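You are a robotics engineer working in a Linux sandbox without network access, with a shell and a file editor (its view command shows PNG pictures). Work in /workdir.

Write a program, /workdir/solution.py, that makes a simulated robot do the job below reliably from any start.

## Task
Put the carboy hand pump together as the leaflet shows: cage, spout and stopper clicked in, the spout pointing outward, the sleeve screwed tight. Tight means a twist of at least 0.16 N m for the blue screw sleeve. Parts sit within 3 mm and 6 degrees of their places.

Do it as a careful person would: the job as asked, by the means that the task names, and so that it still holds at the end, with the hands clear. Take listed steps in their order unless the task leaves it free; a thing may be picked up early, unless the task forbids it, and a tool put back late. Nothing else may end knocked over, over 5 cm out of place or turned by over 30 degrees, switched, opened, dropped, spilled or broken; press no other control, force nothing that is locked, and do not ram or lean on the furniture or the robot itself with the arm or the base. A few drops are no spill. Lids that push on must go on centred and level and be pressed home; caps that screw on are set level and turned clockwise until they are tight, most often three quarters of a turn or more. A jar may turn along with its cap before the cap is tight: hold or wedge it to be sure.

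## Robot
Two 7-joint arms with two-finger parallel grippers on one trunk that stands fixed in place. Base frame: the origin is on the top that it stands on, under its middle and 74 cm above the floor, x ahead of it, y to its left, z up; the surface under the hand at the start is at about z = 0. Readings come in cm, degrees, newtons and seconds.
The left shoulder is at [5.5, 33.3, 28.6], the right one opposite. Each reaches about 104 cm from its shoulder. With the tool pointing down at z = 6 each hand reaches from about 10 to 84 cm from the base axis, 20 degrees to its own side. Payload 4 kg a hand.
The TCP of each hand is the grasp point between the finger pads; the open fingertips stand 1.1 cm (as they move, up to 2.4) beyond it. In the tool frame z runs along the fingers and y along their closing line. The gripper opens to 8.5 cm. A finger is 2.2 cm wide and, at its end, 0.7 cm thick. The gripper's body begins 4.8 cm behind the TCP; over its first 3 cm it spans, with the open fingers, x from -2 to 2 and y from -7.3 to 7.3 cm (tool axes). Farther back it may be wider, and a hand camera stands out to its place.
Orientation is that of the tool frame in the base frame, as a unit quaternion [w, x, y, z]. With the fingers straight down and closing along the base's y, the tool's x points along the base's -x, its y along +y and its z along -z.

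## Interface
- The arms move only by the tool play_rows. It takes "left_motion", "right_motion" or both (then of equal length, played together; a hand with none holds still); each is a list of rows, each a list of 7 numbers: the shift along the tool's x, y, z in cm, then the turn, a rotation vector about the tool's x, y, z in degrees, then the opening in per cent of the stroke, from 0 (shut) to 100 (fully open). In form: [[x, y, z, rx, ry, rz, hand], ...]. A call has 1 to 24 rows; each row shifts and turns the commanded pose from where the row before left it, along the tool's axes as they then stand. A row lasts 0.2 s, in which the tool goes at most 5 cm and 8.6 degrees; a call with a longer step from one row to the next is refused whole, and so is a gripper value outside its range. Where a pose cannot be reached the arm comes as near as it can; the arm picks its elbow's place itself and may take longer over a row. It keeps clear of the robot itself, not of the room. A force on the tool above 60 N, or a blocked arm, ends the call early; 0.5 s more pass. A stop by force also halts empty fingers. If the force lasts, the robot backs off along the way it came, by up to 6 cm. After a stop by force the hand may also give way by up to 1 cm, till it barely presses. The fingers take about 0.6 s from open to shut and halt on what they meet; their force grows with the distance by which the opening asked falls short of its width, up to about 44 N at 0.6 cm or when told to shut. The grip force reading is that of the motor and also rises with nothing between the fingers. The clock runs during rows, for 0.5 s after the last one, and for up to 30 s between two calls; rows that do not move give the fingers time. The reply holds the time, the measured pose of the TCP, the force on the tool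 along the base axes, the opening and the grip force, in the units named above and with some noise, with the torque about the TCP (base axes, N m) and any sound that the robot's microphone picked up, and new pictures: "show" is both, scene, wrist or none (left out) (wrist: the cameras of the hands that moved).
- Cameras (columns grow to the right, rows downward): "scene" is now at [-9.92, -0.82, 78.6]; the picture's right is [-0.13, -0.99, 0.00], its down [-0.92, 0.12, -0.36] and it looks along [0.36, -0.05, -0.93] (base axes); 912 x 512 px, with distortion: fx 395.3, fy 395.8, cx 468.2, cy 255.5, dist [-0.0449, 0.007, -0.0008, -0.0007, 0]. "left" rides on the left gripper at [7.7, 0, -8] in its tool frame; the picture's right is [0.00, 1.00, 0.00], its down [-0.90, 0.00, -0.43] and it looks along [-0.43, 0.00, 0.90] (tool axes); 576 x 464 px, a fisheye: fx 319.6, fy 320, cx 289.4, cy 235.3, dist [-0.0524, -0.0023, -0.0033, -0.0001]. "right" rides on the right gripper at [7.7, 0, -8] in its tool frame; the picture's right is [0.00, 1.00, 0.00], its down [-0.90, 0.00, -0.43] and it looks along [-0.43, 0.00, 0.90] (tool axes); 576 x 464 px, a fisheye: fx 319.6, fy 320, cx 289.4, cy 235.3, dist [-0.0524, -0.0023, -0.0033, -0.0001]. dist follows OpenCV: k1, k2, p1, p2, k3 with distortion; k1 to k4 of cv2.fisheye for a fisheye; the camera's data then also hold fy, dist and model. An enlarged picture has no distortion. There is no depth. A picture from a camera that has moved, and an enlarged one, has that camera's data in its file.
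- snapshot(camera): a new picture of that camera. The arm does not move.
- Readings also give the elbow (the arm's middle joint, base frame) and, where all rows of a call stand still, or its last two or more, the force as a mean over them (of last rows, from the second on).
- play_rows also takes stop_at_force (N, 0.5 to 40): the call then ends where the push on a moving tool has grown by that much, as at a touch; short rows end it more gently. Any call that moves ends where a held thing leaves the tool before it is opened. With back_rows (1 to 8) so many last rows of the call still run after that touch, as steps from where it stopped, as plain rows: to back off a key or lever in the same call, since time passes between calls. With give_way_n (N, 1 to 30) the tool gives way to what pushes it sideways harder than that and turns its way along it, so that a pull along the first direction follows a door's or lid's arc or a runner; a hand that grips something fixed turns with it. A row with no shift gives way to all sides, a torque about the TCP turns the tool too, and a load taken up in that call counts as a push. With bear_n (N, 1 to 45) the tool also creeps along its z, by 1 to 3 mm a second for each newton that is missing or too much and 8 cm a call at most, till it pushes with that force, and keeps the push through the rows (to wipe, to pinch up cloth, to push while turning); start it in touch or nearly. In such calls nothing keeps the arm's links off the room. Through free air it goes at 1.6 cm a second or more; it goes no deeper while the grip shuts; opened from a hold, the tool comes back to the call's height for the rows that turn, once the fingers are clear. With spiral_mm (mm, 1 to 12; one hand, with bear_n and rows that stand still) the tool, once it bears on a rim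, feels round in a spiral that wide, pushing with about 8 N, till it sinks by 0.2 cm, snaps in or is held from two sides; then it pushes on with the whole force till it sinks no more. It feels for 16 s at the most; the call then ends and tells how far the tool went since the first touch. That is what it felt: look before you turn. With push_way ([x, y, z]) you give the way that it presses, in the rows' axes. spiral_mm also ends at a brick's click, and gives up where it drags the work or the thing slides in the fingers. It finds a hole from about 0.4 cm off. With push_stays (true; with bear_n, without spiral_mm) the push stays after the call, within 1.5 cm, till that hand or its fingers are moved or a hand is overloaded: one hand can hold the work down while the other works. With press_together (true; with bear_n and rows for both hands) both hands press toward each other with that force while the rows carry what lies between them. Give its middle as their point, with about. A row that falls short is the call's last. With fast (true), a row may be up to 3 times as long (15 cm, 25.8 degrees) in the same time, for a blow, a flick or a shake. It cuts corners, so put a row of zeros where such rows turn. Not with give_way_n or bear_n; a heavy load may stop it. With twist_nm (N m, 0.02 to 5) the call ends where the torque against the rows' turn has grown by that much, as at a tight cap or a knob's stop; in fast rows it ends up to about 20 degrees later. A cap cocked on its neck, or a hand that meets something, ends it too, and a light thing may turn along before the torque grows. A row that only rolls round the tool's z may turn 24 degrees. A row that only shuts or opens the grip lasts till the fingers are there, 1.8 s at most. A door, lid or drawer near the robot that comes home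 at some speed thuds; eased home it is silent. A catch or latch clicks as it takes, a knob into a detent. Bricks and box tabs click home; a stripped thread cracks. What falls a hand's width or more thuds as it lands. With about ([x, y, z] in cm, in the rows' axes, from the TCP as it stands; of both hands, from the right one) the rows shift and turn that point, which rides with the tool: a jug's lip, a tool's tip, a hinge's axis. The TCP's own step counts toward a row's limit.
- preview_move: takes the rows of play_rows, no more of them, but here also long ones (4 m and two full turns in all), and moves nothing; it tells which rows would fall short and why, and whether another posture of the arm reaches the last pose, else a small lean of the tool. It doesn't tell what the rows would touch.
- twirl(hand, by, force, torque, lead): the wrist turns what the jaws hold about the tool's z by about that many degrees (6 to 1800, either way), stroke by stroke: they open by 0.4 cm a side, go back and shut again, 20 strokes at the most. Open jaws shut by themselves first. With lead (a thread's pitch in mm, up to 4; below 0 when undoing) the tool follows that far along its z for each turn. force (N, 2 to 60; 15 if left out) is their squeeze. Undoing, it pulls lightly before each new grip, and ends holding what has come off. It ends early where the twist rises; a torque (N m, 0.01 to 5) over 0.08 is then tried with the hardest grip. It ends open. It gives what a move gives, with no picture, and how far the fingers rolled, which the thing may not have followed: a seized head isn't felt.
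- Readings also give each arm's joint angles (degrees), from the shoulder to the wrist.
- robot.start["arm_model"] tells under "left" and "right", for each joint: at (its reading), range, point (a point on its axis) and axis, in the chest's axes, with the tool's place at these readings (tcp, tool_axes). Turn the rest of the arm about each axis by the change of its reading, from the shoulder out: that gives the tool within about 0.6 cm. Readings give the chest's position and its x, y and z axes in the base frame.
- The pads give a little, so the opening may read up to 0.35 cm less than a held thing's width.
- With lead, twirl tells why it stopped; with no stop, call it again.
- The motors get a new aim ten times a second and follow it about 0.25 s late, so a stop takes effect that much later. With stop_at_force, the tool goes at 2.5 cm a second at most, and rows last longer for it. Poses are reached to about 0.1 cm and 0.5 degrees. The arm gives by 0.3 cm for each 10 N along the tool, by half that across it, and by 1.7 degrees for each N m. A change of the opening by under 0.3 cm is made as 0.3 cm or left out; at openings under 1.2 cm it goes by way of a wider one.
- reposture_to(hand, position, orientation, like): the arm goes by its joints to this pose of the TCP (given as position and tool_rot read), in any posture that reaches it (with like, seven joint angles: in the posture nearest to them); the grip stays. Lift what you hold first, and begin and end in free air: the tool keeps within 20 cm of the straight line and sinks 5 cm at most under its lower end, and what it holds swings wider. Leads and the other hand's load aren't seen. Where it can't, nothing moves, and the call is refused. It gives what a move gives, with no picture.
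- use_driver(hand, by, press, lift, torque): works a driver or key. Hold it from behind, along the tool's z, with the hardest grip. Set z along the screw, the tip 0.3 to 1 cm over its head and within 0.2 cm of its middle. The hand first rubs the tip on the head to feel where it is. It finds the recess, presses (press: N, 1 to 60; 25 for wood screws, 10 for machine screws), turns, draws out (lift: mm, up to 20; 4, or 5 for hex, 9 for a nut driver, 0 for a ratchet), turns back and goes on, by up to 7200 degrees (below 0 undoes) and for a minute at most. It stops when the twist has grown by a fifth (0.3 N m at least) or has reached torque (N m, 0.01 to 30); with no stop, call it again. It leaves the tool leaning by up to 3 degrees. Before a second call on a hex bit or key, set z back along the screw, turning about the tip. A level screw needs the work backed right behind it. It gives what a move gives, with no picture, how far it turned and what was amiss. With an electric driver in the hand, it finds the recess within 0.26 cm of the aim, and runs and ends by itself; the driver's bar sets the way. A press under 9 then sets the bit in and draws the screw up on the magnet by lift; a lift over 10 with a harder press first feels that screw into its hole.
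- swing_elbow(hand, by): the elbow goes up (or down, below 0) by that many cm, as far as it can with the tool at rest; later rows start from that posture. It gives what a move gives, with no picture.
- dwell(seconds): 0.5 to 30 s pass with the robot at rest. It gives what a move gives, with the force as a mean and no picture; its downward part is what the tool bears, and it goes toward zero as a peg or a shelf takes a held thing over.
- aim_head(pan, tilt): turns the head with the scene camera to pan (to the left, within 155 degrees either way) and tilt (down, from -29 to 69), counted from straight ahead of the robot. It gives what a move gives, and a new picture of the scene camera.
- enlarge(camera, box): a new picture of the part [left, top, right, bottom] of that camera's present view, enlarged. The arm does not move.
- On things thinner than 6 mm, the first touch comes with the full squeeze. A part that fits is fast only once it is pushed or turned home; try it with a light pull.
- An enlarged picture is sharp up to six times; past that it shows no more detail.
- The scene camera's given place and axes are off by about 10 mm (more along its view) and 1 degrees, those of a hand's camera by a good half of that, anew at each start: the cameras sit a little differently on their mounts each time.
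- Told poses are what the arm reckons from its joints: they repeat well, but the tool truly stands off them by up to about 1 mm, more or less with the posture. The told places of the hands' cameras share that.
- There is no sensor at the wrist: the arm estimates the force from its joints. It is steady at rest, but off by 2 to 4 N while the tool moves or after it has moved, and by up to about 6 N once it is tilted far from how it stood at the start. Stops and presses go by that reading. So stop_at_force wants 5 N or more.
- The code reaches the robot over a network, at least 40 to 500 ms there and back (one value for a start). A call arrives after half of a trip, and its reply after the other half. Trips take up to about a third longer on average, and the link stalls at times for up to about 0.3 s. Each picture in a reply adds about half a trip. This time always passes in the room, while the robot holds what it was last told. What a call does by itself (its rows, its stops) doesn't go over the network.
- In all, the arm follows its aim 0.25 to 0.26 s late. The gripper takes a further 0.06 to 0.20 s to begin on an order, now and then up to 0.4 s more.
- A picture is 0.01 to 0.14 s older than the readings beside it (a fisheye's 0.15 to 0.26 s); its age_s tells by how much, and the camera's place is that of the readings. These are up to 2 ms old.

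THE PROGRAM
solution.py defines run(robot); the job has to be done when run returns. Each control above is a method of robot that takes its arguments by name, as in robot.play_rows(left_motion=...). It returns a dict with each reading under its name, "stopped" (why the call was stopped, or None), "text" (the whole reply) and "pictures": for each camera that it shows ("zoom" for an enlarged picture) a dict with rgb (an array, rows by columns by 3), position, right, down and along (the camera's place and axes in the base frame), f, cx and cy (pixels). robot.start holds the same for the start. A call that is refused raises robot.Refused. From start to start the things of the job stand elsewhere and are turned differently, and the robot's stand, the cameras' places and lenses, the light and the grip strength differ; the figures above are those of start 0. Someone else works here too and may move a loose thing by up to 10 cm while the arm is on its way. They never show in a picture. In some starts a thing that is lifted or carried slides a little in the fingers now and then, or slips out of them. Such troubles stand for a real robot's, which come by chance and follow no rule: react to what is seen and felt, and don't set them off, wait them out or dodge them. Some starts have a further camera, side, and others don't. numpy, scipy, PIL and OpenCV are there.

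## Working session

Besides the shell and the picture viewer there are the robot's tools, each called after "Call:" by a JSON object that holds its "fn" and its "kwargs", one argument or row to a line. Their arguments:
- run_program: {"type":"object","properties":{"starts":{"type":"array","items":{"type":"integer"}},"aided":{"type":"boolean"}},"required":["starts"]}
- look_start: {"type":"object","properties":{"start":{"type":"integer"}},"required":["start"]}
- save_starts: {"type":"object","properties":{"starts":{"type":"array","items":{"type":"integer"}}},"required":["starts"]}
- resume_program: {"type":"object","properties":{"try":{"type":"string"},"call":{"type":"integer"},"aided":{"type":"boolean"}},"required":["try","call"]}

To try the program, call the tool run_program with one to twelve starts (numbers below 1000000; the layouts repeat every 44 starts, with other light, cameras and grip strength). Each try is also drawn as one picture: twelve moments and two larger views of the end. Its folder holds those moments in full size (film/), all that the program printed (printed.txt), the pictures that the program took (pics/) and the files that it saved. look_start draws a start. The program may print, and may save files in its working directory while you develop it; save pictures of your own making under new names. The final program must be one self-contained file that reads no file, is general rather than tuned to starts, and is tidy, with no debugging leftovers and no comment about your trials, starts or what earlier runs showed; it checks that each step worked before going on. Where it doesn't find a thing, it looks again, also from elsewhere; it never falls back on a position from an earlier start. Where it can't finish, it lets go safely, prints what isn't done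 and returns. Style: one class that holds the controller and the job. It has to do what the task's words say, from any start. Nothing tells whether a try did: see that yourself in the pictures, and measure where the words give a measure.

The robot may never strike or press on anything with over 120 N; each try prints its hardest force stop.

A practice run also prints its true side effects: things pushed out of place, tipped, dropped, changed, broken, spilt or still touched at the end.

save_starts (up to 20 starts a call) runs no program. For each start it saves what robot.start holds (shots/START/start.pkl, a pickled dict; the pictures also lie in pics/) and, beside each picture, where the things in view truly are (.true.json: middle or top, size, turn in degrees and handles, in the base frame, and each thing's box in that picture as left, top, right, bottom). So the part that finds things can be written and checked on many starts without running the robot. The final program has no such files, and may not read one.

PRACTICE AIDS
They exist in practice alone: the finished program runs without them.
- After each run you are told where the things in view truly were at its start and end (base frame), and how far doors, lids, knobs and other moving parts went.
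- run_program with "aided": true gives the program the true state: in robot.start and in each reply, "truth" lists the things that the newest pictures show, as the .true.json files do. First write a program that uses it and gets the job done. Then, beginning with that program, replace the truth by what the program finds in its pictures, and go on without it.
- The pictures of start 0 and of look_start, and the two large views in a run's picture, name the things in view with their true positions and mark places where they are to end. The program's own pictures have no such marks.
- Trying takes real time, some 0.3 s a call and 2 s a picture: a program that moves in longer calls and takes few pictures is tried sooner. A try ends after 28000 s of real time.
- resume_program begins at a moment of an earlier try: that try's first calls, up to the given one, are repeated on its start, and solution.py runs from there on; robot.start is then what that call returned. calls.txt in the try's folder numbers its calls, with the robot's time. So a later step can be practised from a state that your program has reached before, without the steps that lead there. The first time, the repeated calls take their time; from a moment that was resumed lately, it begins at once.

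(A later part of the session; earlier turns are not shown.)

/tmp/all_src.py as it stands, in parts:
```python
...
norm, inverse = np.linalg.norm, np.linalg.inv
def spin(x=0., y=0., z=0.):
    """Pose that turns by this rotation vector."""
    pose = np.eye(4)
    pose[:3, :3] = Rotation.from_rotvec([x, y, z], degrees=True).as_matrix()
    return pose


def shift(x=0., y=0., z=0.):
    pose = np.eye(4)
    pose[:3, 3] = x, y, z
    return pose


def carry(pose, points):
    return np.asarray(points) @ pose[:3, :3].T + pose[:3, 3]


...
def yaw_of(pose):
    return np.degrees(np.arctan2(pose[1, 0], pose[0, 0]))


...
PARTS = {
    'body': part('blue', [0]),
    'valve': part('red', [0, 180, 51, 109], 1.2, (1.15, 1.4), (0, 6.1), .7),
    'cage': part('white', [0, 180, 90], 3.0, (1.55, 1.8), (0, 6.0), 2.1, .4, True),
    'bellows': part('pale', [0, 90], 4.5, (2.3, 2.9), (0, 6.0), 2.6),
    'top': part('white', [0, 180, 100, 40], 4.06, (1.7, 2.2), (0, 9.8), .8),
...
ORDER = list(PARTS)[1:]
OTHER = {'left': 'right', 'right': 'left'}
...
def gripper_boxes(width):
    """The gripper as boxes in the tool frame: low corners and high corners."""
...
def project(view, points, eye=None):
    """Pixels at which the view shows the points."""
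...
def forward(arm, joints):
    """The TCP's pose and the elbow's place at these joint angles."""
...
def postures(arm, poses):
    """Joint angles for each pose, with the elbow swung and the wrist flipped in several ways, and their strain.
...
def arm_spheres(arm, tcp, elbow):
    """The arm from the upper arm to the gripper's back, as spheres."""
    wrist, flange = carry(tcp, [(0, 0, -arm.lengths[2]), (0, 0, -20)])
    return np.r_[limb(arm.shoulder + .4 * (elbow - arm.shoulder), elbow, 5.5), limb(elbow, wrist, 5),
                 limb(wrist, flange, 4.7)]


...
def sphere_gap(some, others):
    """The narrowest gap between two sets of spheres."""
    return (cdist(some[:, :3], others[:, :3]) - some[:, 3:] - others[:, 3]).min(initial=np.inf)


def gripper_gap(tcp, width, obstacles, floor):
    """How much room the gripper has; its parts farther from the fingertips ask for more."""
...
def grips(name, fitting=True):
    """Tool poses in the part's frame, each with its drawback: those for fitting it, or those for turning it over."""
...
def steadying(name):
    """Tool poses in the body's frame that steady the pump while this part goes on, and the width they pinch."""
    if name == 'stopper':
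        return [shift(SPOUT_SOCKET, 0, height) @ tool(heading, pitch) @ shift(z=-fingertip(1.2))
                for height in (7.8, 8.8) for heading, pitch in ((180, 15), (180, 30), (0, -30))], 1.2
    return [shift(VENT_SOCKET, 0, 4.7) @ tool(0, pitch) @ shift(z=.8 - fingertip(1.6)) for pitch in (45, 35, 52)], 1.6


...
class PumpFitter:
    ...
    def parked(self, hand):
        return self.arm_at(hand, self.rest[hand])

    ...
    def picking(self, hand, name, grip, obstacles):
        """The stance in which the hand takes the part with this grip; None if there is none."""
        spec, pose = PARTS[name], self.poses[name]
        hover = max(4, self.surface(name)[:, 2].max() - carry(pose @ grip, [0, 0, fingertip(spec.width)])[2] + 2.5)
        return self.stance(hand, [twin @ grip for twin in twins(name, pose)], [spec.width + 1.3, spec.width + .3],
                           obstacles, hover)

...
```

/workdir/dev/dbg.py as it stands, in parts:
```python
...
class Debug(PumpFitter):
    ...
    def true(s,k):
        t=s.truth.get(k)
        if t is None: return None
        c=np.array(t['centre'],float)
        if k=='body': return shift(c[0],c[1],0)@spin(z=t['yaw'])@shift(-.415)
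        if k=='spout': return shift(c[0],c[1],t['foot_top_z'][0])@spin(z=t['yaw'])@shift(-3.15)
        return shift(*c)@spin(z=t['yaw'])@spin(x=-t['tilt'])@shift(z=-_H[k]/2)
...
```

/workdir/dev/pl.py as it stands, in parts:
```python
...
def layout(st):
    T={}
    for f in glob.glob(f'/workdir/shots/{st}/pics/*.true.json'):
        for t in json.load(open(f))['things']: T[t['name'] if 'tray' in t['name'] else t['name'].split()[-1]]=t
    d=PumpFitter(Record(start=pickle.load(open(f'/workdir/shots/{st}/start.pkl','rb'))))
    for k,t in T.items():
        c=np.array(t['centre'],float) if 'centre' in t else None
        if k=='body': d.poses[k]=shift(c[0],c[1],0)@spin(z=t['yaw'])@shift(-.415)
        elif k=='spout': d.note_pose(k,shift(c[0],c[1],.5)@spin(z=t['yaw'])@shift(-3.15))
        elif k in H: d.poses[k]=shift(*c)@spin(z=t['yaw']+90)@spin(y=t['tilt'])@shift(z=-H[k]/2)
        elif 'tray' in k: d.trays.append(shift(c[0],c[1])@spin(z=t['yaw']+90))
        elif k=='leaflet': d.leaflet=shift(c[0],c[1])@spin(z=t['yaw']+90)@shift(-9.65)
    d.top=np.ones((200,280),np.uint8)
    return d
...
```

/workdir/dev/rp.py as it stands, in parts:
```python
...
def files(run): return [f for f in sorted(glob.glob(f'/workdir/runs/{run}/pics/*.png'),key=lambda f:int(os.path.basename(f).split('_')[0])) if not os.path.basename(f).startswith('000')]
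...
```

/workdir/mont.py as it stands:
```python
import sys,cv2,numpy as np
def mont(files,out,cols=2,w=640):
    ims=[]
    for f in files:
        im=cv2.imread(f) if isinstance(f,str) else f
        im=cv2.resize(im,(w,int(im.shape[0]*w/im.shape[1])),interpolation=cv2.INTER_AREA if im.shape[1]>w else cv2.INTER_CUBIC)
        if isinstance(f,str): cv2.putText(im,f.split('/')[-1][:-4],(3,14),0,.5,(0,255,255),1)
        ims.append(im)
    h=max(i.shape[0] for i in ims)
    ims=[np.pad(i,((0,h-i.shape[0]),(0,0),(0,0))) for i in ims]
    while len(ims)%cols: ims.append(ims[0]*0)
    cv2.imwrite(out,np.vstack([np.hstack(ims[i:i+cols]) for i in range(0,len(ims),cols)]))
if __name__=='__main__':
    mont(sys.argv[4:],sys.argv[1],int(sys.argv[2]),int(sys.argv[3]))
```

View /tmp/m.png

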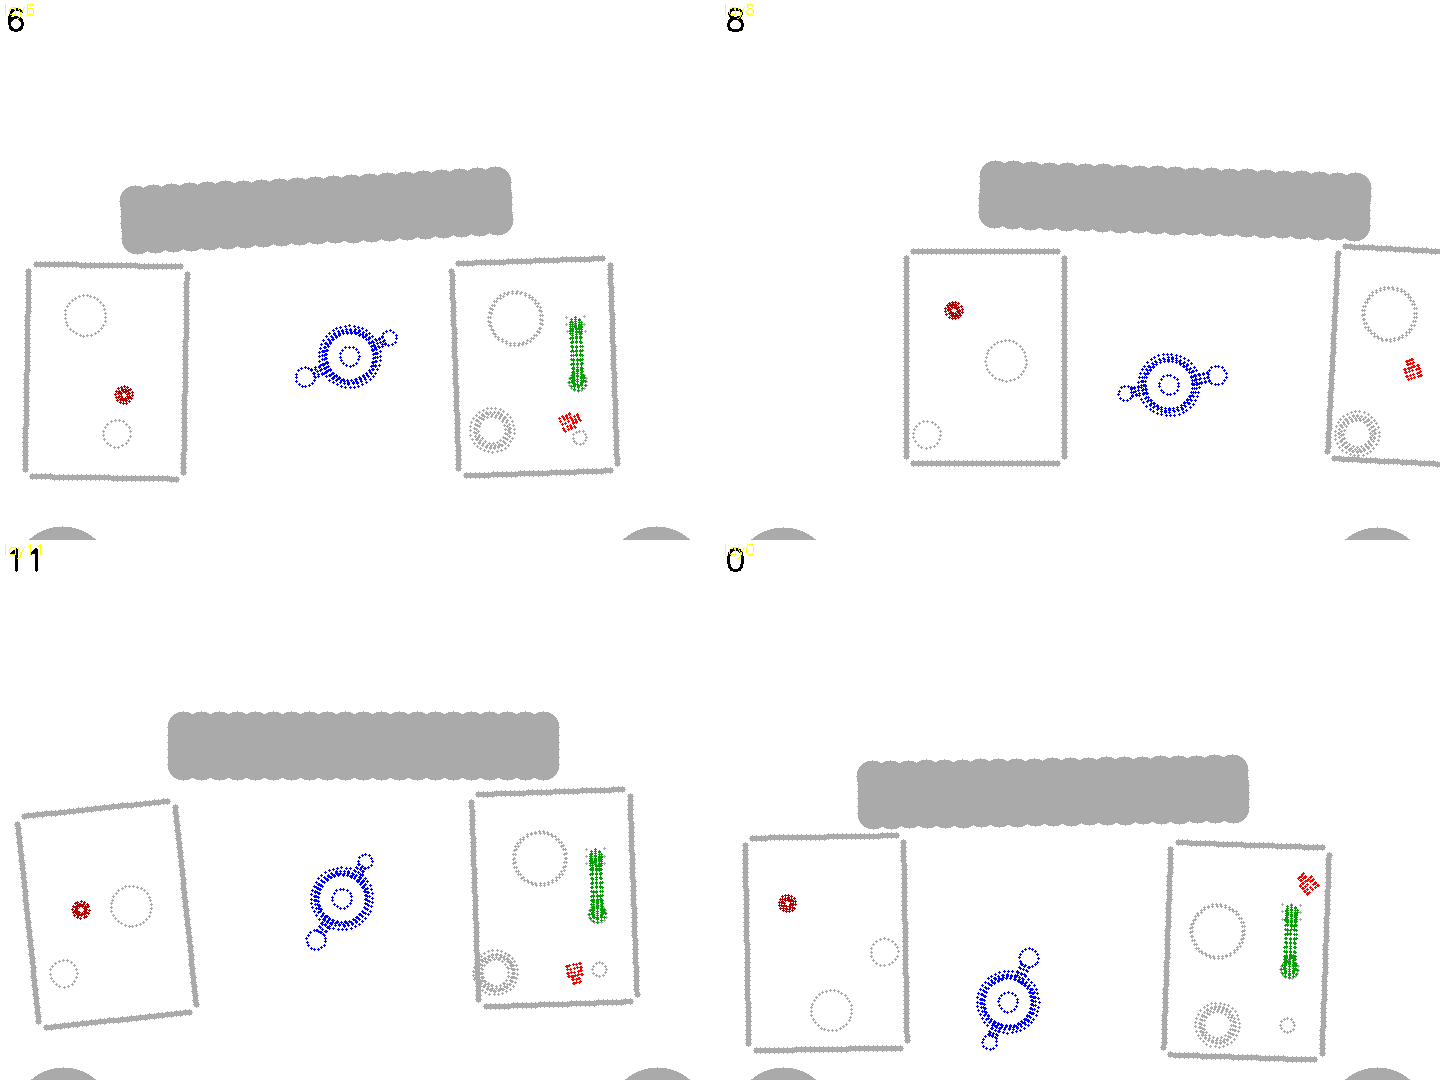

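```bash
cd /workdir/dev; cat > g4.py <<'E'
from pl import *
ims=[]
for st in range(28):
    best=None
    for f in glob.glob(f'/workdir/shots/{st}/pics/*.true.json'):
        for t in json.load(open(f))['things']:
            if 'stopper' in t['name'] and 'box' in t:
                s=t['box'][2]-t['box'][0]
                if best is None or s>best[0]: best=s,f,t
    if best:
        s,f,t=best; im=cv2.imread(f.replace('.true.json','.png')); b=t['box']; c=((b[0]+b[2])//2,(b[1]+b[3])//2); r=int(max(35,s*4))
        im=cv2.copyMakeBorder(im,r,r,r,r,cv2.BORDER_CONSTANT)[c[1]:c[1]+2*r,c[0]:c[0]+2*r]
        cv2.imwrite(f'/tmp/s{st}_{t["tilt"]}.png',cv2.resize(im,(300,300),interpolation=cv2.INTER_CUBIC)); ims.append(f'/tmp/s{st}_{t["tilt"]}.png')
os.system('python3 /workdir/mont.py /tmp/m.png 6 240 '+' '.join(ims))
E
python3 g4.py; ls ../runs
```

```text
002_start1
004_start0
005_start0
006_start6
007_start6
008_start6
009_start6
010_start6
011_start6
012_start6
013_start6
014_start6
015_start0
015_start1
015_start10
015_start13
015_start2
015_start5
015_start7
015_start8
016_start0
017_start0
017_start13
017_start5
017_start7Traceback (most recent call last):
  File "/workdir/dev/g4.py", line 13, in <module>
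    cv2.imwrite(f'/tmp/s{st}_{t["tilt"]}.png',cv2.resize(im,(300,300),interpolation=cv2.INTER_CUBIC)); ims.append(f'/tmp/s{st}_{t["tilt"]}.png')
                                              ~~~~~~~~~~^^^^^^^^^^^^^^^^^^^^^^^^^^^^^^^^^^^^^^^^^^^^
cv2.error: OpenCV(4.12.0) /io/opencv/modules/imgproc/src/resize.cpp:4208: error: (-215:Assertion failed) !ssize.empty() in function 'resize'
```

View /tmp/m.png

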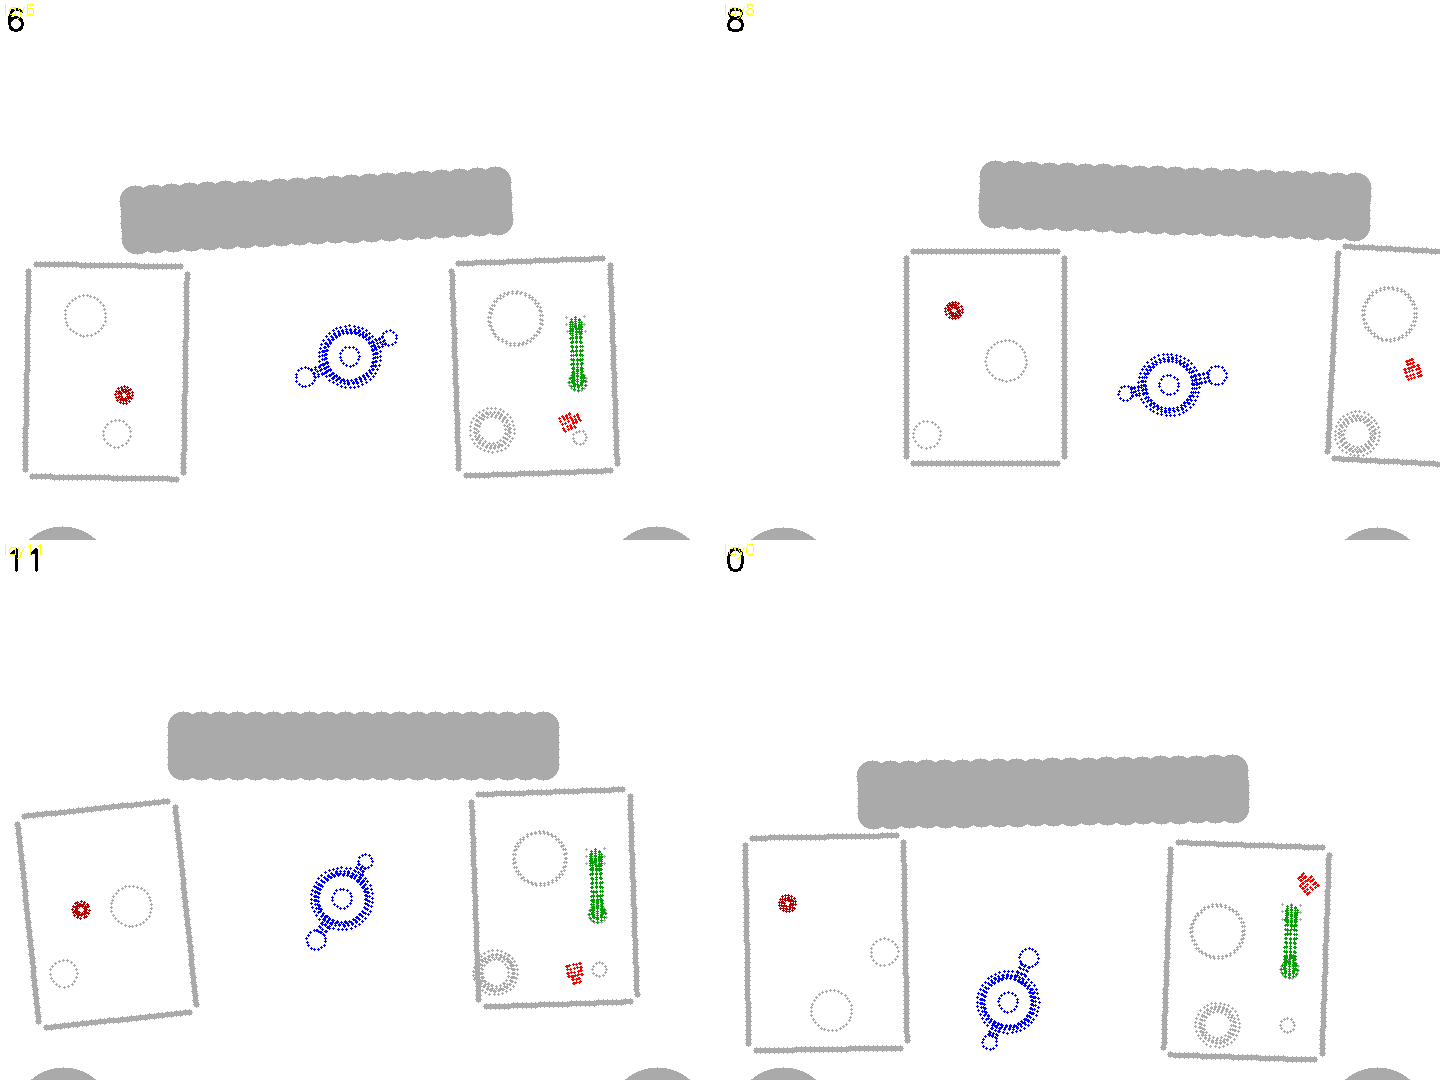

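```bash
cd /workdir/dev; cat > g4.py <<'E'
from rp import *
ims=[]
for run in sorted(os.listdir('/workdir/runs')):
    if not run.startswith('015'): continue
    F=files(run)
    L=pickle.load(open(f'/workdir/runs/{run}/log.pkl','rb'))
    if not ims: print(type(L),len(L),[ (type(e), list(e)[:12]) for e in L[:2]] if isinstance(L,list) else list(L)); print(F[:30])
    break
E
python3 g4.py; cat vt.py; sed -n 1,30p v2.py
```

```text
<class 'list'> 18 [(<class 'tuple'>, ['survey', 'right', {'position': array([ 25.35, -16.09,  42.03]), 'right': array([0.08, 1.  , 0.  ]), 'down': array([ 0.9 , -0.08,  0.43]), 'along': array([ 0.43, -0.04, -0.9 ]), 'f': 319.6, 'cx': 289.4, 'cy': 235.3, 'fy': 320.0, 'dist': array([-0.05, -0.  , -0.  , -0.  ]), 'model': 'fisheye', 'age_s': 0.17, 'rgb': array([[[0, 3, 1],
        [2, 2, 3],
        [3, 4, 3],
        ...,
        [2, 3, 4],
        [1, 1, 1],
        [0, 0, 0]],

       [[1, 2, 0],
        [1, 1, 2],
        [2, 2, 3],
        ...,
        [0, 0, 0],
        [0, 0, 0],
        [0, 0, 0]],

       [[0, 0, 0],
        [0, 0, 0],
        [0, 0, 0],
        ...,
        [0, 0, 0],
        [0, 0, 0],
        [1, 2, 3]],

       ...,

       [[2, 3, 4],
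        [1, 0, 1],
        [0, 0, 0],
        ...,
        [0, 0, 0],
        [0, 1, 0],
        [0, 0, 1]],

       [[2, 3, 5],
        [1, 1, 2],
        [1, 0, 1],
        ...,
        [0, 0, 0],
        [1, 1, 0],
        [3, 4, 3]],

       [[0, 0, 0],
        [0, 0, 1],
        [0, 0, 0],
        ...,
        [0, 0, 0],
        [0, 0, 1],
        [6, 5, 8]]], shape=(464, 576, 3), dtype=uint8)}, {'stopped': None, 'text': "time: 6.2\nleft_position: [32.93, 17.01, 33.94]\nleft_tool_rot: [0.001, -0.044, 0.999, 0.0]\nleft_ft_force: [0.3, 0.2, 1.1]\nleft_wrist_torque: [-0.02, 0.02, -0.14]\nleft_gripper_width: 8.53\nleft_finger_force: 0.1\nleft_joint angles: [-40.5, 22.4, -96.1, 98.5, 22.5, 84.4, 116.6]\nleft_elbow: [17.0, 44.0, 67.69]\nright_position: [32.94, -16.94, 33.98]\nright_tool_rot: [0.001, 0.042, 0.999, -0.001]\nright_ft_force: [0.3, 0.2, 0.9]\nright_wrist_torque: [-0.05, -0.09, -0.01]\nright_gripper_width: 8.53\nright_finger_force: 0.0\nright_joint angles: [30.0, 0.7, -0.7, 99.8, 0.1, 79.5, 144.4]\nright_elbow: [6.68, -33.2, 70.7]\nleft joints allow a turn about the tool's z of: [100.0, -310.0]\nchest position: [-0.01, 0.0, 28.61]\nchest axes: [[1.0, 0.0, 0.0], [0.0, 1.0, 0.0], [0.0, 0.0, 1.0]]\nhead pan, tilt: [-7.7, 68.8]", 'time': 6.2, 'left_position': [32.93, 17.01, 33.94], 'left_tool_rot': [0.001, -0.044, 0.999, 0.0], 'left_ft_force': [0.3, 0.2, 1.1], 'left_wrist_torque': [-0.02, 0.02, -0.14], 'left_gripper_width': 8.53, 'left_finger_force': 0.1, 'left_joint angles': [-40.5, 22.4, -96.1, 98.5, 22.5, 84.4, 116.6], 'left_elbow': [17.0, 44.0, 67.69], 'right_position': [32.94, -16.94, 33.98], 'right_tool_rot': [0.001, 0.042, 0.999, -0.001], 'right_ft_force': [0.3, 0.2, 0.9], 'right_wrist_torque': [-0.05, -0.09, -0.01], 'right_gripper_width': 8.53, 'right_finger_force':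 0.0, 'right_joint angles': [30.0, 0.7, -0.7, 99.8, 0.1, 79.5, 144.4], 'right_elbow': [6.68, -33.2, 70.7], "left joints allow a turn about the tool's z of": [100.0, -310.0], 'chest position': [-0.01, 0.0, 28.61], 'chest axes': [[1.0, 0.0, 0.0], [0.0, 1.0, 0.0], [0.0, 0.0, 1.0]], 'head pan, tilt': [-7.7, 68.8], 'truth': [{'name': 'hand pump body', 'centre': [19.0, 7.8, 3.7], 'size': [12.2, 6.8, 7.3], 'yaw': -25.0, 'tilt': 0, 'foot_top_z': [0.0, 7.3]}, {'name': 'red mushroom valve', 'centre': [29.6, 32.5, 1.4], 'size': [1.9, 1.9, 2.0], 'yaw': -9.0, 'tilt': 0, 'foot_top_z': [0.4, 2.4]}, {'name': 'pale blue bellows', 'centre': [17.7, 27.6, 2.7], 'size': [4.5, 4.5, 4.6], 'yaw': 82.0, 'tilt': 0, 'foot_top_z': [0.4, 5.0]}, {'name': 'white push top', 'centre': [16.1, -15.3, 2.3], 'size': [4.9, 4.9, 3.7], 'yaw': 162.0, 'tilt': 0, 'foot_top_z': [0.4, 4.1]}, {'name': 'white valve cage', 'centre': [24.2, 21.7, 1.7], 'size': [3.0, 3.0, 2.6], 'yaw': -35.0, 'tilt': 0, 'foot_top_z': [0.4, 3.0]}, {'name': 'blue screw sleeve', 'centre': [26.5, -15.3, 3.1], 'size': [6.0, 6.0, 5.3], 'yaw': -169.0, 'tilt': 0, 'foot_top_z': [0.4, 5.7]}, {'name': 'white spout', 'centre': [25.4, -23.4, 4.6], 'size': [8.1, 1.8, 8.1], 'yaw': -2.0, 'tilt': 1, 'foot_top_z': [0.5, 8.8]}, {'name': 'red vent stopper', 'centre': [31.9, -25.2, 1.2], 'size': [1.6, 1.6, 2.0], 'yaw': 130.0, 'tilt': 90, 'foot_top_z': [0.4, 2.0]}, {'name': 'hand pump leaflet', 'centre': [49.1, 3.1, 13.3], 'size': [42.0, 19.3, 26.5], 'yaw': -89.0, 'tilt': 0, 'foot_top_z': [0.0, 26.5]}, {'name': 'spout parts tray', 'centre': [24.3, -18.5, 2.5], 'size': [18.0, 24.0, 5.0], 'yaw': -92.0, 'tilt': 0, 'foot_top_z': [0.0, 5.1]}, {'name': 'valve parts tray', 'centre': [25.2, 28.2, 0.7], 'size': [18.0, 24.0, 1.3], 'yaw': -89.0, 'tilt': 0, 'foot_top_z':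 [0.0, 1.3]}]}, {'hand pump body': {'name': 'hand pump body', 'centre': [19.0, 7.8, 3.7], 'size': [12.2, 6.8, 7.3], 'yaw': -25.0, 'tilt': 0, 'foot_top_z': [0.0, 7.3]}, 'red mushroom valve': {'name': 'red mushroom valve', 'centre': [29.6, 32.5, 1.4], 'size': [1.9, 1.9, 2.0], 'yaw': -9.0, 'tilt': 0, 'foot_top_z': [0.4, 2.4]}, 'pale blue bellows': {'name': 'pale blue bellows', 'centre': [17.7, 27.6, 2.7], 'size': [4.5, 4.5, 4.6], 'yaw': 82.0, 'tilt': 0, 'foot_top_z': [0.4, 5.0]}, 'white push top': {'name': 'white push top', 'centre': [16.1, -15.3, 2.3], 'size': [4.9, 4.9, 3.7], 'yaw': 162.0, 'tilt': 0, 'foot_top_z': [0.4, 4.1]}, 'white valve cage': {'name': 'white valve cage', 'centre': [24.2, 21.7, 1.7], 'size': [3.0, 3.0, 2.6], 'yaw': -35.0, 'tilt': 0, 'foot_top_z': [0.4, 3.0]}, 'blue screw sleeve': {'name': 'blue screw sleeve', 'centre': [26.5, -15.3, 3.1], 'size': [6.0, 6.0, 5.3], 'yaw': -169.0, 'tilt': 0, 'foot_top_z': [0.4, 5.7]}, 'white spout': {'name': 'white spout', 'centre': [25.4, -23.4, 4.6], 'size': [8.1, 1.8, 8.1], 'yaw': -2.0, 'tilt': 1, 'foot_top_z': [0.5, 8.8]}, 'red vent stopper': {'name': 'red vent stopper', 'centre': [31.9, -25.2, 1.2], 'size': [1.6, 1.6, 2.0], 'yaw': 130.0, 'tilt': 90, 'foot_top_z': [0.4, 2.0]}, 'hand pump leaflet': {'name': 'hand pump leaflet', 'centre': [49.1, 3.1, 13.3], 'size': [42.0, 19.3, 26.5], 'yaw': -89.0, 'tilt': 0, 'foot_top_z': [0.0, 26.5]}, 'spout parts tray': {'name': 'spout parts tray', 'centre': [24.3, -18.5, 2.5], 'size': [18.0, 24.0, 5.0], 'yaw': -92.0, 'tilt': 0, 'foot_top_z': [0.0, 5.1]}, 'valve parts tray': {'name': 'valve parts tray', 'centre': [25.2, 28.2, 0.7], 'size': [18.0, 24.0, 1.3], 'yaw': -89.0, 'tilt': 0, 'foot_top_z': [0.0, 1.3]}}]), (<class 'tuple'>, ['survey', 'left', {'position': array([25.31, 16.44, 41.96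]), 'right': array([-0.09,  1.  , -0.  ]), 'down': array([0.9 , 0.08, 0.43]), 'along': array([ 0.43,  0.04, -0.9 ]), 'f': 319.6, 'cx': 289.4, 'cy': 235.3, 'fy': 320.0, 'dist': array([-0.05, -0.  , -0.  , -0.  ]), 'model': 'fisheye', 'age_s': 0.194, 'rgb': array([[[0, 0, 0],
        [0, 0, 1],
        [0, 0, 1],
        ...,
        [0, 0, 0],
        [0, 0, 0],
        [0, 1, 1]],

       [[0, 0, 0],
        [2, 2, 1],
        [0, 0, 1],
        ...,
        [1, 0, 1],
        [0, 0, 0],
        [0, 0, 0]],

       [[1, 2, 0],
        [1, 2, 1],
        [0, 0, 0],
        ...,
        [0, 0, 0],
        [0, 0, 0],
        [0, 0, 0]],

       ...,

       [[1, 1, 0],
        [0, 1, 0],
        [0, 1, 0],
        ...,
        [0, 1, 0],
        [0, 0, 0],
        [0, 0, 0]],

       [[2, 1, 0],
        [0, 1, 0],
        [0, 0, 0],
        ...,
        [0, 1, 0],
        [0, 0, 1],
        [1, 2, 2]],

       [[4, 3, 3],
        [2, 2, 2],
        [0, 0, 0],
        ...,
        [0, 0, 0],
        [0, 0, 0],
        [0, 0, 0]]], shape=(464, 576, 3), dtype=uint8)}, {'stopped': None, 'text': "time: 6.2\nleft_position: [32.93, 17.01, 33.94]\nleft_tool_rot: [0.001, -0.044, 0.999, 0.0]\nleft_ft_force: [0.3, 0.2, 1.1]\nleft_wrist_torque: [-0.02, 0.02, -0.14]\nleft_gripper_width: 8.53\nleft_finger_force: 0.1\nleft_joint angles: [-40.5, 22.4, -96.1, 98.5, 22.5, 84.4, 116.6]\nleft_elbow: [17.0, 44.0, 67.69]\nright_position: [32.94, -16.94, 33.98]\nright_tool_rot: [0.001, 0.042, 0.999, -0.001]\nright_ft_force: [0.3, 0.2, 0.9]\nright_wrist_torque: [-0.05, -0.09, -0.01]\nright_gripper_width: 8.53\nright_finger_force: 0.0\nright_joint angles: [30.0, 0.7, -0.7, 99.8, 0.1, 79.5, 144.4]\nright_elbow: [6.68, -33.2, 70.7]\nleft joints allow a turn about the tool's z of: [100.0, -310.0]\nchest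 position: [-0.01, 0.0, 28.61]\nchest axes: [[1.0, 0.0, 0.0], [0.0, 1.0, 0.0], [0.0, 0.0, 1.0]]\nhead pan, tilt: [-7.7, 68.8]", 'time': 6.2, 'left_position': [32.93, 17.01, 33.94], 'left_tool_rot': [0.001, -0.044, 0.999, 0.0], 'left_ft_force': [0.3, 0.2, 1.1], 'left_wrist_torque': [-0.02, 0.02, -0.14], 'left_gripper_width': 8.53, 'left_finger_force': 0.1, 'left_joint angles': [-40.5, 22.4, -96.1, 98.5, 22.5, 84.4, 116.6], 'left_elbow': [17.0, 44.0, 67.69], 'right_position': [32.94, -16.94, 33.98], 'right_tool_rot': [0.001, 0.042, 0.999, -0.001], 'right_ft_force': [0.3, 0.2, 0.9], 'right_wrist_torque': [-0.05, -0.09, -0.01], 'right_gripper_width': 8.53, 'right_finger_force': 0.0, 'right_joint angles': [30.0, 0.7, -0.7, 99.8, 0.1, 79.5, 144.4], 'right_elbow': [6.68, -33.2, 70.7], "left joints allow a turn about the tool's z of": [100.0, -310.0], 'chest position': [-0.01, 0.0, 28.61], 'chest axes': [[1.0, 0.0, 0.0], [0.0, 1.0, 0.0], [0.0, 0.0, 1.0]], 'head pan, tilt': [-7.7, 68.8], 'truth': [{'name': 'hand pump body', 'centre': [19.0, 7.8, 3.7], 'size': [12.2, 6.8, 7.3], 'yaw': -25.0, 'tilt': 0, 'foot_top_z': [0.0, 7.3]}, {'name': 'red mushroom valve', 'centre': [29.6, 32.5, 1.4], 'size': [1.9, 1.9, 2.0], 'yaw': -9.0, 'tilt': 0, 'foot_top_z': [0.4, 2.4]}, {'name': 'pale blue bellows', 'centre': [17.7, 27.6, 2.7], 'size': [4.5, 4.5, 4.6], 'yaw': 82.0, 'tilt': 0, 'foot_top_z': [0.4, 5.0]}, {'name': 'white push top', 'centre': [16.1, -15.3, 2.3], 'size': [4.9, 4.9, 3.7], 'yaw': 162.0, 'tilt': 0, 'foot_top_z': [0.4, 4.1]}, {'name': 'white valve cage', 'centre': [24.2, 21.7, 1.7], 'size': [3.0, 3.0, 2.6], 'yaw': -35.0, 'tilt': 0, 'foot_top_z': [0.4, 3.0]}, {'name': 'blue screw sleeve', 'centre': [26.5, -15.3, 3.1], 'size': [6.0, 6.0, 5.3], 'yaw': -169.0, 'tilt': 0, 'foot_top_z':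 [0.4, 5.7]}, {'name': 'white spout', 'centre': [25.4, -23.4, 4.6], 'size': [8.1, 1.8, 8.1], 'yaw': -2.0, 'tilt': 1, 'foot_top_z': [0.5, 8.8]}, {'name': 'red vent stopper', 'centre': [31.9, -25.2, 1.2], 'size': [1.6, 1.6, 2.0], 'yaw': 130.0, 'tilt': 90, 'foot_top_z': [0.4, 2.0]}, {'name': 'hand pump leaflet', 'centre': [49.1, 3.1, 13.3], 'size': [42.0, 19.3, 26.5], 'yaw': -89.0, 'tilt': 0, 'foot_top_z': [0.0, 26.5]}, {'name': 'spout parts tray', 'centre': [24.3, -18.5, 2.5], 'size': [18.0, 24.0, 5.0], 'yaw': -92.0, 'tilt': 0, 'foot_top_z': [0.0, 5.1]}, {'name': 'valve parts tray', 'centre': [25.2, 28.2, 0.7], 'size': [18.0, 24.0, 1.3], 'yaw': -89.0, 'tilt': 0, 'foot_top_z': [0.0, 1.3]}]}, {'hand pump body': {'name': 'hand pump body', 'centre': [19.0, 7.8, 3.7], 'size': [12.2, 6.8, 7.3], 'yaw': -25.0, 'tilt': 0, 'foot_top_z': [0.0, 7.3]}, 'red mushroom valve': {'name': 'red mushroom valve', 'centre': [29.6, 32.5, 1.4], 'size': [1.9, 1.9, 2.0], 'yaw': -9.0, 'tilt': 0, 'foot_top_z': [0.4, 2.4]}, 'pale blue bellows': {'name': 'pale blue bellows', 'centre': [17.7, 27.6, 2.7], 'size': [4.5, 4.5, 4.6], 'yaw': 82.0, 'tilt': 0, 'foot_top_z': [0.4, 5.0]}, 'white push top': {'name': 'white push top', 'centre': [16.1, -15.3, 2.3], 'size': [4.9, 4.9, 3.7], 'yaw': 162.0, 'tilt': 0, 'foot_top_z': [0.4, 4.1]}, 'white valve cage': {'name': 'white valve cage', 'centre': [24.2, 21.7, 1.7], 'size': [3.0, 3.0, 2.6], 'yaw': -35.0, 'tilt': 0, 'foot_top_z': [0.4, 3.0]}, 'blue screw sleeve': {'name': 'blue screw sleeve', 'centre': [26.5, -15.3, 3.1], 'size': [6.0, 6.0, 5.3], 'yaw': -169.0, 'tilt': 0, 'foot_top_z': [0.4, 5.7]}, 'white spout': {'name': 'white spout', 'centre': [25.4, -23.4, 4.6], 'size': [8.1, 1.8, 8.1], 'yaw': -2.0, 'tilt': 1, 'foot_top_z': [0.5, 8.8]}, 'red vent stopper': {'name':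 'red vent stopper', 'centre': [31.9, -25.2, 1.2], 'size': [1.6, 1.6, 2.0], 'yaw': 130.0, 'tilt': 90, 'foot_top_z': [0.4, 2.0]}, 'hand pump leaflet': {'name': 'hand pump leaflet', 'centre': [49.1, 3.1, 13.3], 'size': [42.0, 19.3, 26.5], 'yaw': -89.0, 'tilt': 0, 'foot_top_z': [0.0, 26.5]}, 'spout parts tray': {'name': 'spout parts tray', 'centre': [24.3, -18.5, 2.5], 'size': [18.0, 24.0, 5.0], 'yaw': -92.0, 'tilt': 0, 'foot_top_z': [0.0, 5.1]}, 'valve parts tray': {'name': 'valve parts tray', 'centre': [25.2, 28.2, 0.7], 'size': [18.0, 24.0, 1.3], 'yaw': -89.0, 'tilt': 0, 'foot_top_z': [0.0, 1.3]}}])]
['/workdir/runs/015_start0/pics/006_right.png', '/workdir/runs/015_start0/pics/007_left.png', '/workdir/runs/015_start0/pics/009_zoom.png', '/workdir/runs/015_start0/pics/010_zoom.png', '/workdir/runs/015_start0/pics/011_zoom.png', '/workdir/runs/015_start0/pics/012_zoom.png', '/workdir/runs/015_start0/pics/013_zoom.png', '/workdir/runs/015_start0/pics/014_zoom.png', '/workdir/runs/015_start0/pics/015_zoom.png', '/workdir/runs/015_start0/pics/016_zoom.png', '/workdir/runs/015_start0/pics/021_zoom.png', '/workdir/runs/015_start0/pics/023_zoom.png', '/workdir/runs/015_start0/pics/026_zoom.png', '/workdir/runs/015_start0/pics/028_zoom.png', '/workdir/runs/015_start0/pics/034_zoom.png', '/workdir/runs/015_start0/pics/036_zoom.png', '/workdir/runs/015_start0/pics/039_zoom.png', '/workdir/runs/015_start0/pics/041_zoom.png']
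import pickle,sys,numpy as np,cv2,glob
sys.path.insert(0,'/workdir')
from mont import mont
np.set_printoptions(precision=3,suppress=True,linewidth=200)
for f in sorted(glob.glob('/workdir/src/[a-c]_*.py')): exec(compile(open(f).read(),f,'exec'))
def tcp_of(rd,h):
    q=rd[h+'_tool_rot']; T=shift(*rd[h+'_position']); T[:3,:3]=Rotation.from_quat([*q[1:],q[0]]).as_matrix(); return T
def mkview(z,rd,h,gain=np.ones(3),mount=np.zeros(6)):
    told=shift(*z['position']); told[:3,:3]=Rotation.from_matrix(np.array([z['right'],z['down'],z['along']]).T).as_matrix()
    return Record(rgb=np.float32(z['rgb']*gain),told=told,eye=told@nudge(np.eye(4),mount),focal=np.array([z['f'],z.get('fy',z['f'])]),centre=np.array([z['cx'],z['cy']]),dist=z.get('dist'),tcp=tcp_of(rd,h),width=rd[h+'_gripper_width'],hand=h)
H={'valve':2,'cage':2.6,'bellows':4.6,'top':3.7,'sleeve':5.3,'stopper':2}
def true_pose(tr,k):
    t=[t for n,t in tr.items() if n.endswith(k)][0]; c=np.array(t['centre'],float)
    if k=='body': return shift(c[0],c[1],0)@spin(z=t['yaw'])@shift(-.415)
    if k=='spout': return shift(c[0],c[1],t['foot_top_z'][0])@spin(z=t['yaw'])@shift(-3.15)
    return shift(*c)@spin(z=t['yaw'])@spin(x=-t['tilt'])@shift(z=-H[k]/2)
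def overlay(view,fit,scale=1):
    im=np.uint8(np.clip(view.rgb[...,::-1],0,255)).copy(); im=cv2.resize(im,None,fx=scale,fy=scale,interpolation=cv2.INTER_CUBIC)
    if hasattr(fit,'points'):
        for p,h in zip(project(view,carry(fit.pose,fit.points)),fit.hit):
            cv2.circle(im,tuple(np.int32(((p+.5)*scale-.5)*16)),16,(0,255,0) if h>.5 else (0,200,255),-1,cv2.LINE_AA,4)
    return im
from vt import *
import time,json
def truth_of(st):
    T={}
    for f in glob.glob(f'/workdir/shots/{st}/pics/*.true.json'):
        for t in json.load(open(f))['things']: T[t['name']]=t
    return T
def calibrate(fits,body,mount):
    def miss(x):
        out=[x[:6]/.8,[x[9]/.05],x[10:]/.05]
        for fit,off in zip(fits,x[10:].reshape(-1,3)):
            pose=nudge(body,np.r_[x[6],x[7],x[9],0,0,x[8]]+np.r_[off,0,0,0])
            px=project(fit.view,carry(pose,fit.points),fit.view.told@nudge(np.eye(4),x[:6]))
            out.append(((px-fit.pixels)*fit.across).sum(1)*fit.hit/3)
        return np.concatenate(out)
    r=least_squares(miss,np.r_[mount,np.zeros(4+3*len(fits))],loss='soft_l1'); x=r.x
    return x[:6],nudge(body,np.r_[x[6],x[7],0,0,0,x[8]]),x[9:],np.sqrt(np.mean(r.fun**2))*3,np.sqrt(np.diag(inverse(r.jac.T@r.jac)))[:6]
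out={}
for st in (0,1,2,5,7,8,10,13):
    L=pickle.load(open(f'/workdir/runs/015_start{st}/log.pkl','rb'))
    for hand in('left','right'):
        g=[white_balance(z['rgb']) for tag,h,z,rd,tr in L if tag=='survey' and h==hand][0]
        fits=[]
        for tag,h,z,rd,tr in L:
            if tag=='cal' and h==hand:
                v=mkview(z,rd,h,g); T=true_pose(tr,'body'); ev=2*colour_maps(v,4)['blue']-1
                P,a,fill=match_colour(v,ev,SHAPES['body'],T,3)
                f=fit_edges(v,SHAPES['body'],P,[1,1,1,2,2,5],reach=.4)
                if f.quality>.5: fits.append(f)
                else: print('bad',fill,f.quality)
```

```bash
cd /workdir/dev; cat > g4.py <<'E'
from rp import *
ims=[]
for st in (0,1,2,5,8,10,13):
    L=pickle.load(open(f'/workdir/runs/015_start{st}/log.pkl','rb'))
    tag,h,z,rd,tr=L[0]
    told=shift(*z['position']); told[:3,:3]=np.array([z['right'],z['down'],z['along']]).T
    v=Record(eye=told,focal=np.array([z['f'],z['fy']]),centre=np.array([z['cx'],z['cy']]),dist=z['dist'])
    t=tr['spout parts tray']; T=shift(*t['centre'][:2])@spin(z=t['yaw']+90)
    g=np.stack([*np.meshgrid(np.linspace(14,-14,448),np.linspace(11,-11,352),indexing='ij'),np.full((448,352),.6)],-1)
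    px=np.float32(project(v,carry(T,g)))
    cv2.imwrite(f'/tmp/t{st}.png',cv2.remap(z['rgb'][...,::-1],px,None,cv2.INTER_CUBIC)); ims.append(f'/tmp/t{st}.png')
    I=inverse(T); print(st,{k.split()[-1]:carry(I,x['centre'])[:2].round(1).tolist() for k,x in tr.items() if k.split()[-1] in('spout','stopper')},tr['red vent stopper']['tilt'])
os.system('python3 /workdir/mont.py /tmp/m.png 4 352 '+' '.join(ims))
E
python3 g4.py
```

```text
0 {'spout': [1.3, -4.9], 'stopper': [7.8, -6.4]} 90
1 {'spout': [1.3, -4.8], 'stopper': [0.1, 5.4]} 90
2 {'spout': [1.2, -4.9], 'stopper': [-8.1, -4.7]} 0
5 {'spout': [1.3, -4.9], 'stopper': [-0.8, 1.7]} 90
8 {'spout': [1.1, -4.7], 'stopper': [-1.4, -0.1]} 90
10 {'spout': [1.2, -4.9], 'stopper': [1.4, 2.4]} 90
13 {'spout': [1.3, -4.8], 'stopper': [0.8, 7.0]} 90
```

View /tmp/m.png

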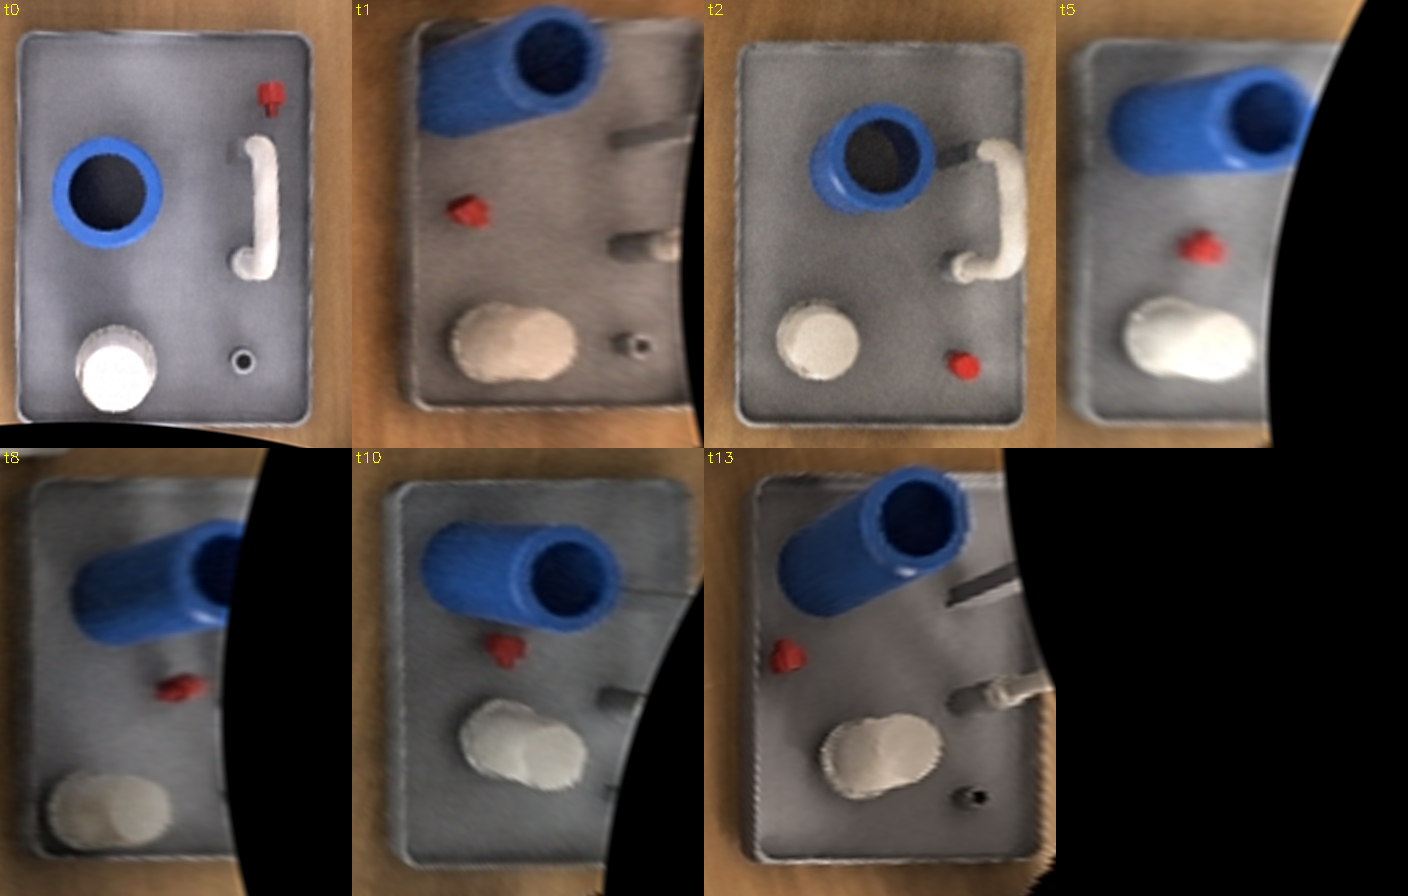

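```bash
cd /workdir/dev; cat > g2.py <<'E'
from pl import *
d=layout(int(sys.argv[1]))
for k in ORDER[:5]: d.fitted[k]=PARTS[k].seat; d.poses.pop(k,None)
d.fitted['sleeve']=shift(z=6)
print(d.poses['body'][:3,3], d.leaflet[:3,3], d.arms['left'].limits.tolist(), d.arms['left'].lengths)
y0=yaw_of(d.poses['body'])
for yaw in range(-180,180,15):
    body=d.poses['body']@spin(z=yaw-y0)
    obstacles = d.obstacles(body=body)
    out=[]
    for hand in OTHER:
        p=body@steadying('sleeve')[0][0]
        j,st=postures(d.arms[hand],[p]); c=st[0].argmin()
        el=forward(d.arms[hand],j[0,c])[1]
        lo,hi=gripper_boxes(3.2)
        ob=obstacles[obstacles[:,2]>12]
        if np.isfinite(st[0,c]): out.append(f"{hand[0]} {st[0,c]:.1f} g {gripper_gap(p,3.2,obstacles,0):.1f} l {sphere_gap(arm_spheres(d.arms[hand],p,el),ob):.1f} pk {sphere_gap(arm_spheres(d.arms[hand],p,el),d.parked(OTHER[hand])):.1f}")
        else: out.append(f'{hand[0]} ik {j[0,3].round()}')
    print(yaw,' | '.join(out))
E
python3 g2.py 11; python3 - <<'E'
from pl import *
d=layout(8); print(list(d.poses), d.poses['spout'][:3,3], d.poses['body'][:3,3])
for k in ORDER[:5]: d.fitted[k]=PARTS[k].seat; d.poses.pop(k,None)
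for h in OTHER:
    ob=np.r_[d.obstacles(['spout']),d.parked(OTHER[h])]
    print(h,[round(np.degrees(np.arctan2(g[0,2],-g[2,2]))) for c,g in grips('spout') if d.picking(h,'spout',g,ob)])
E
```

```text
[30.15  1.98  0.  ] [44.55 -0.4   0.  ] [[-175.0, 175.0], [-126.0, 126.0], [-175.0, 175.0], [2.0, 145.0], [-175.0, 175.0], [-117.0, 117.0], [-175.0, 175.0]] [42.08 31.43 30.95]
-180 l 0.1 g -4.7 l -4.7 pk 29.7 | r 0.2 g -4.7 l -4.7 pk 27.1
-165 l 0.0 g -4.5 l -4.4 pk 34.5 | r 0.6 g -4.5 l -4.4 pk 22.2
-150 l 0.0 g -3.5 l -2.4 pk 38.9 | r ik [ 45.  73.   0.  42. -11. 109. -15.]
-135 l 0.0 g -1.9 l 1.8 pk 42.1 | r ik [ 51.  76.  -0.  35.  -5. 114.  -6.]
-120 l 0.1 g 0.7 l 5.8 pk 44.0 | r ik [ 57.  76.   0.  34.   2. 115.   3.]
-105 l 0.1 g 0.7 l 5.8 pk 45.3 | r ik [ 63.  74.  -0.  39.   9. 111.  12.]
-90 l ik [   7.   44.    0.  145. -106.   47.   12.] | r 0.9 g 0.7 l 5.8 pk 1.1
-75 l ik [  14.   51.    0.  158. -136.   63.   28.] | r 0.3 g 0.7 l 4.5 pk 0.8
-60 l ik [  34.   68.   -0.  170. -162.  100.   22.] | r 0.1 g 0.7 l 1.6 pk 5.3
-45 l ik [ 69.  70.   0. 171. 163. 102. -21.] | r 0.0 g 0.7 l -1.3 pk 9.9
-30 l ik [ 90.  51.   0. 159. 137.  64. -29.] | r 0.0 g 0.7 l -3.8 pk 12.5
-15 l ik [ 97.  44.  -0. 146. 108.  47. -14.] | r 0.0 g 0.6 l -5.5 pk 17.2
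0 l 0.1 g -0.1 l -6.8 pk 24.8 | r 0.1 g -0.1 l -7.3 pk 22.3
15 l 0.1 g -0.5 l -6.1 pk 20.1 | r 0.3 g -0.5 l -5.0 pk 25.8
30 l 0.0 g 0.7 l -3.8 pk 15.4 | r ik [ 90.  46.   0. 151. 132.  55. -18.]
45 l 0.0 g 0.7 l -1.0 pk 12.3 | r ik [ 74.  54.  -0. 161. 160.  77. -16.]
60 l 0.0 g 0.7 l 1.9 pk 7.2 | r ik [  47.   56.    0.  163. -171.   84.    9.]
75 l 0.1 g 0.7 l 4.9 pk 2.6 | r ik [  25.   49.   -0.  155. -143.   63.   20.]
90 l 0.3 g 0.7 l 5.8 pk 3.0 | r ik [  16.   44.   -0.  143. -113.   47.   10.]
105 l 0.6 g 0.7 l 5.8 pk 6.5 | r 0.1 g 0.7 l 5.8 pk 41.9
120 l 1.0 g 0.7 l 5.8 pk 9.3 | r 0.1 g 0.7 l 5.8 pk 40.6
135 l 1.0 g -1.8 l 1.5 pk 14.0 | r 0.0 g -1.8 l 1.5 pk 38.8
150 l 0.7 g -3.7 l -2.4 pk 19.2 | r 0.0 g -3.7 l -2.4 pk 35.8
165 l 0.3 g -4.4 l -4.3 pk 24.5 | r 0.0 g -4.4 l -4.3 pk 31.7
['body', 'valve', 'bellows', 'top', 'cage', 'sleeve', 'spout', 'stopper'] [ 28.15 -41.54   0.5 ] [27.22 -9.89  0.  ]
left [0]
right [-15, -15, -15, -15, -15, -15, -30, -30, -15, -15, -15, -15, -15, -15, -30, -30, -30, -30, -15, -15, -15, -15, -30, -30, -30, -30, -15, -15, -30, -30, -30, -30, -45, -45, -30, -30, -45, -45, -60, -45, -45, -60, 0, 0]
```

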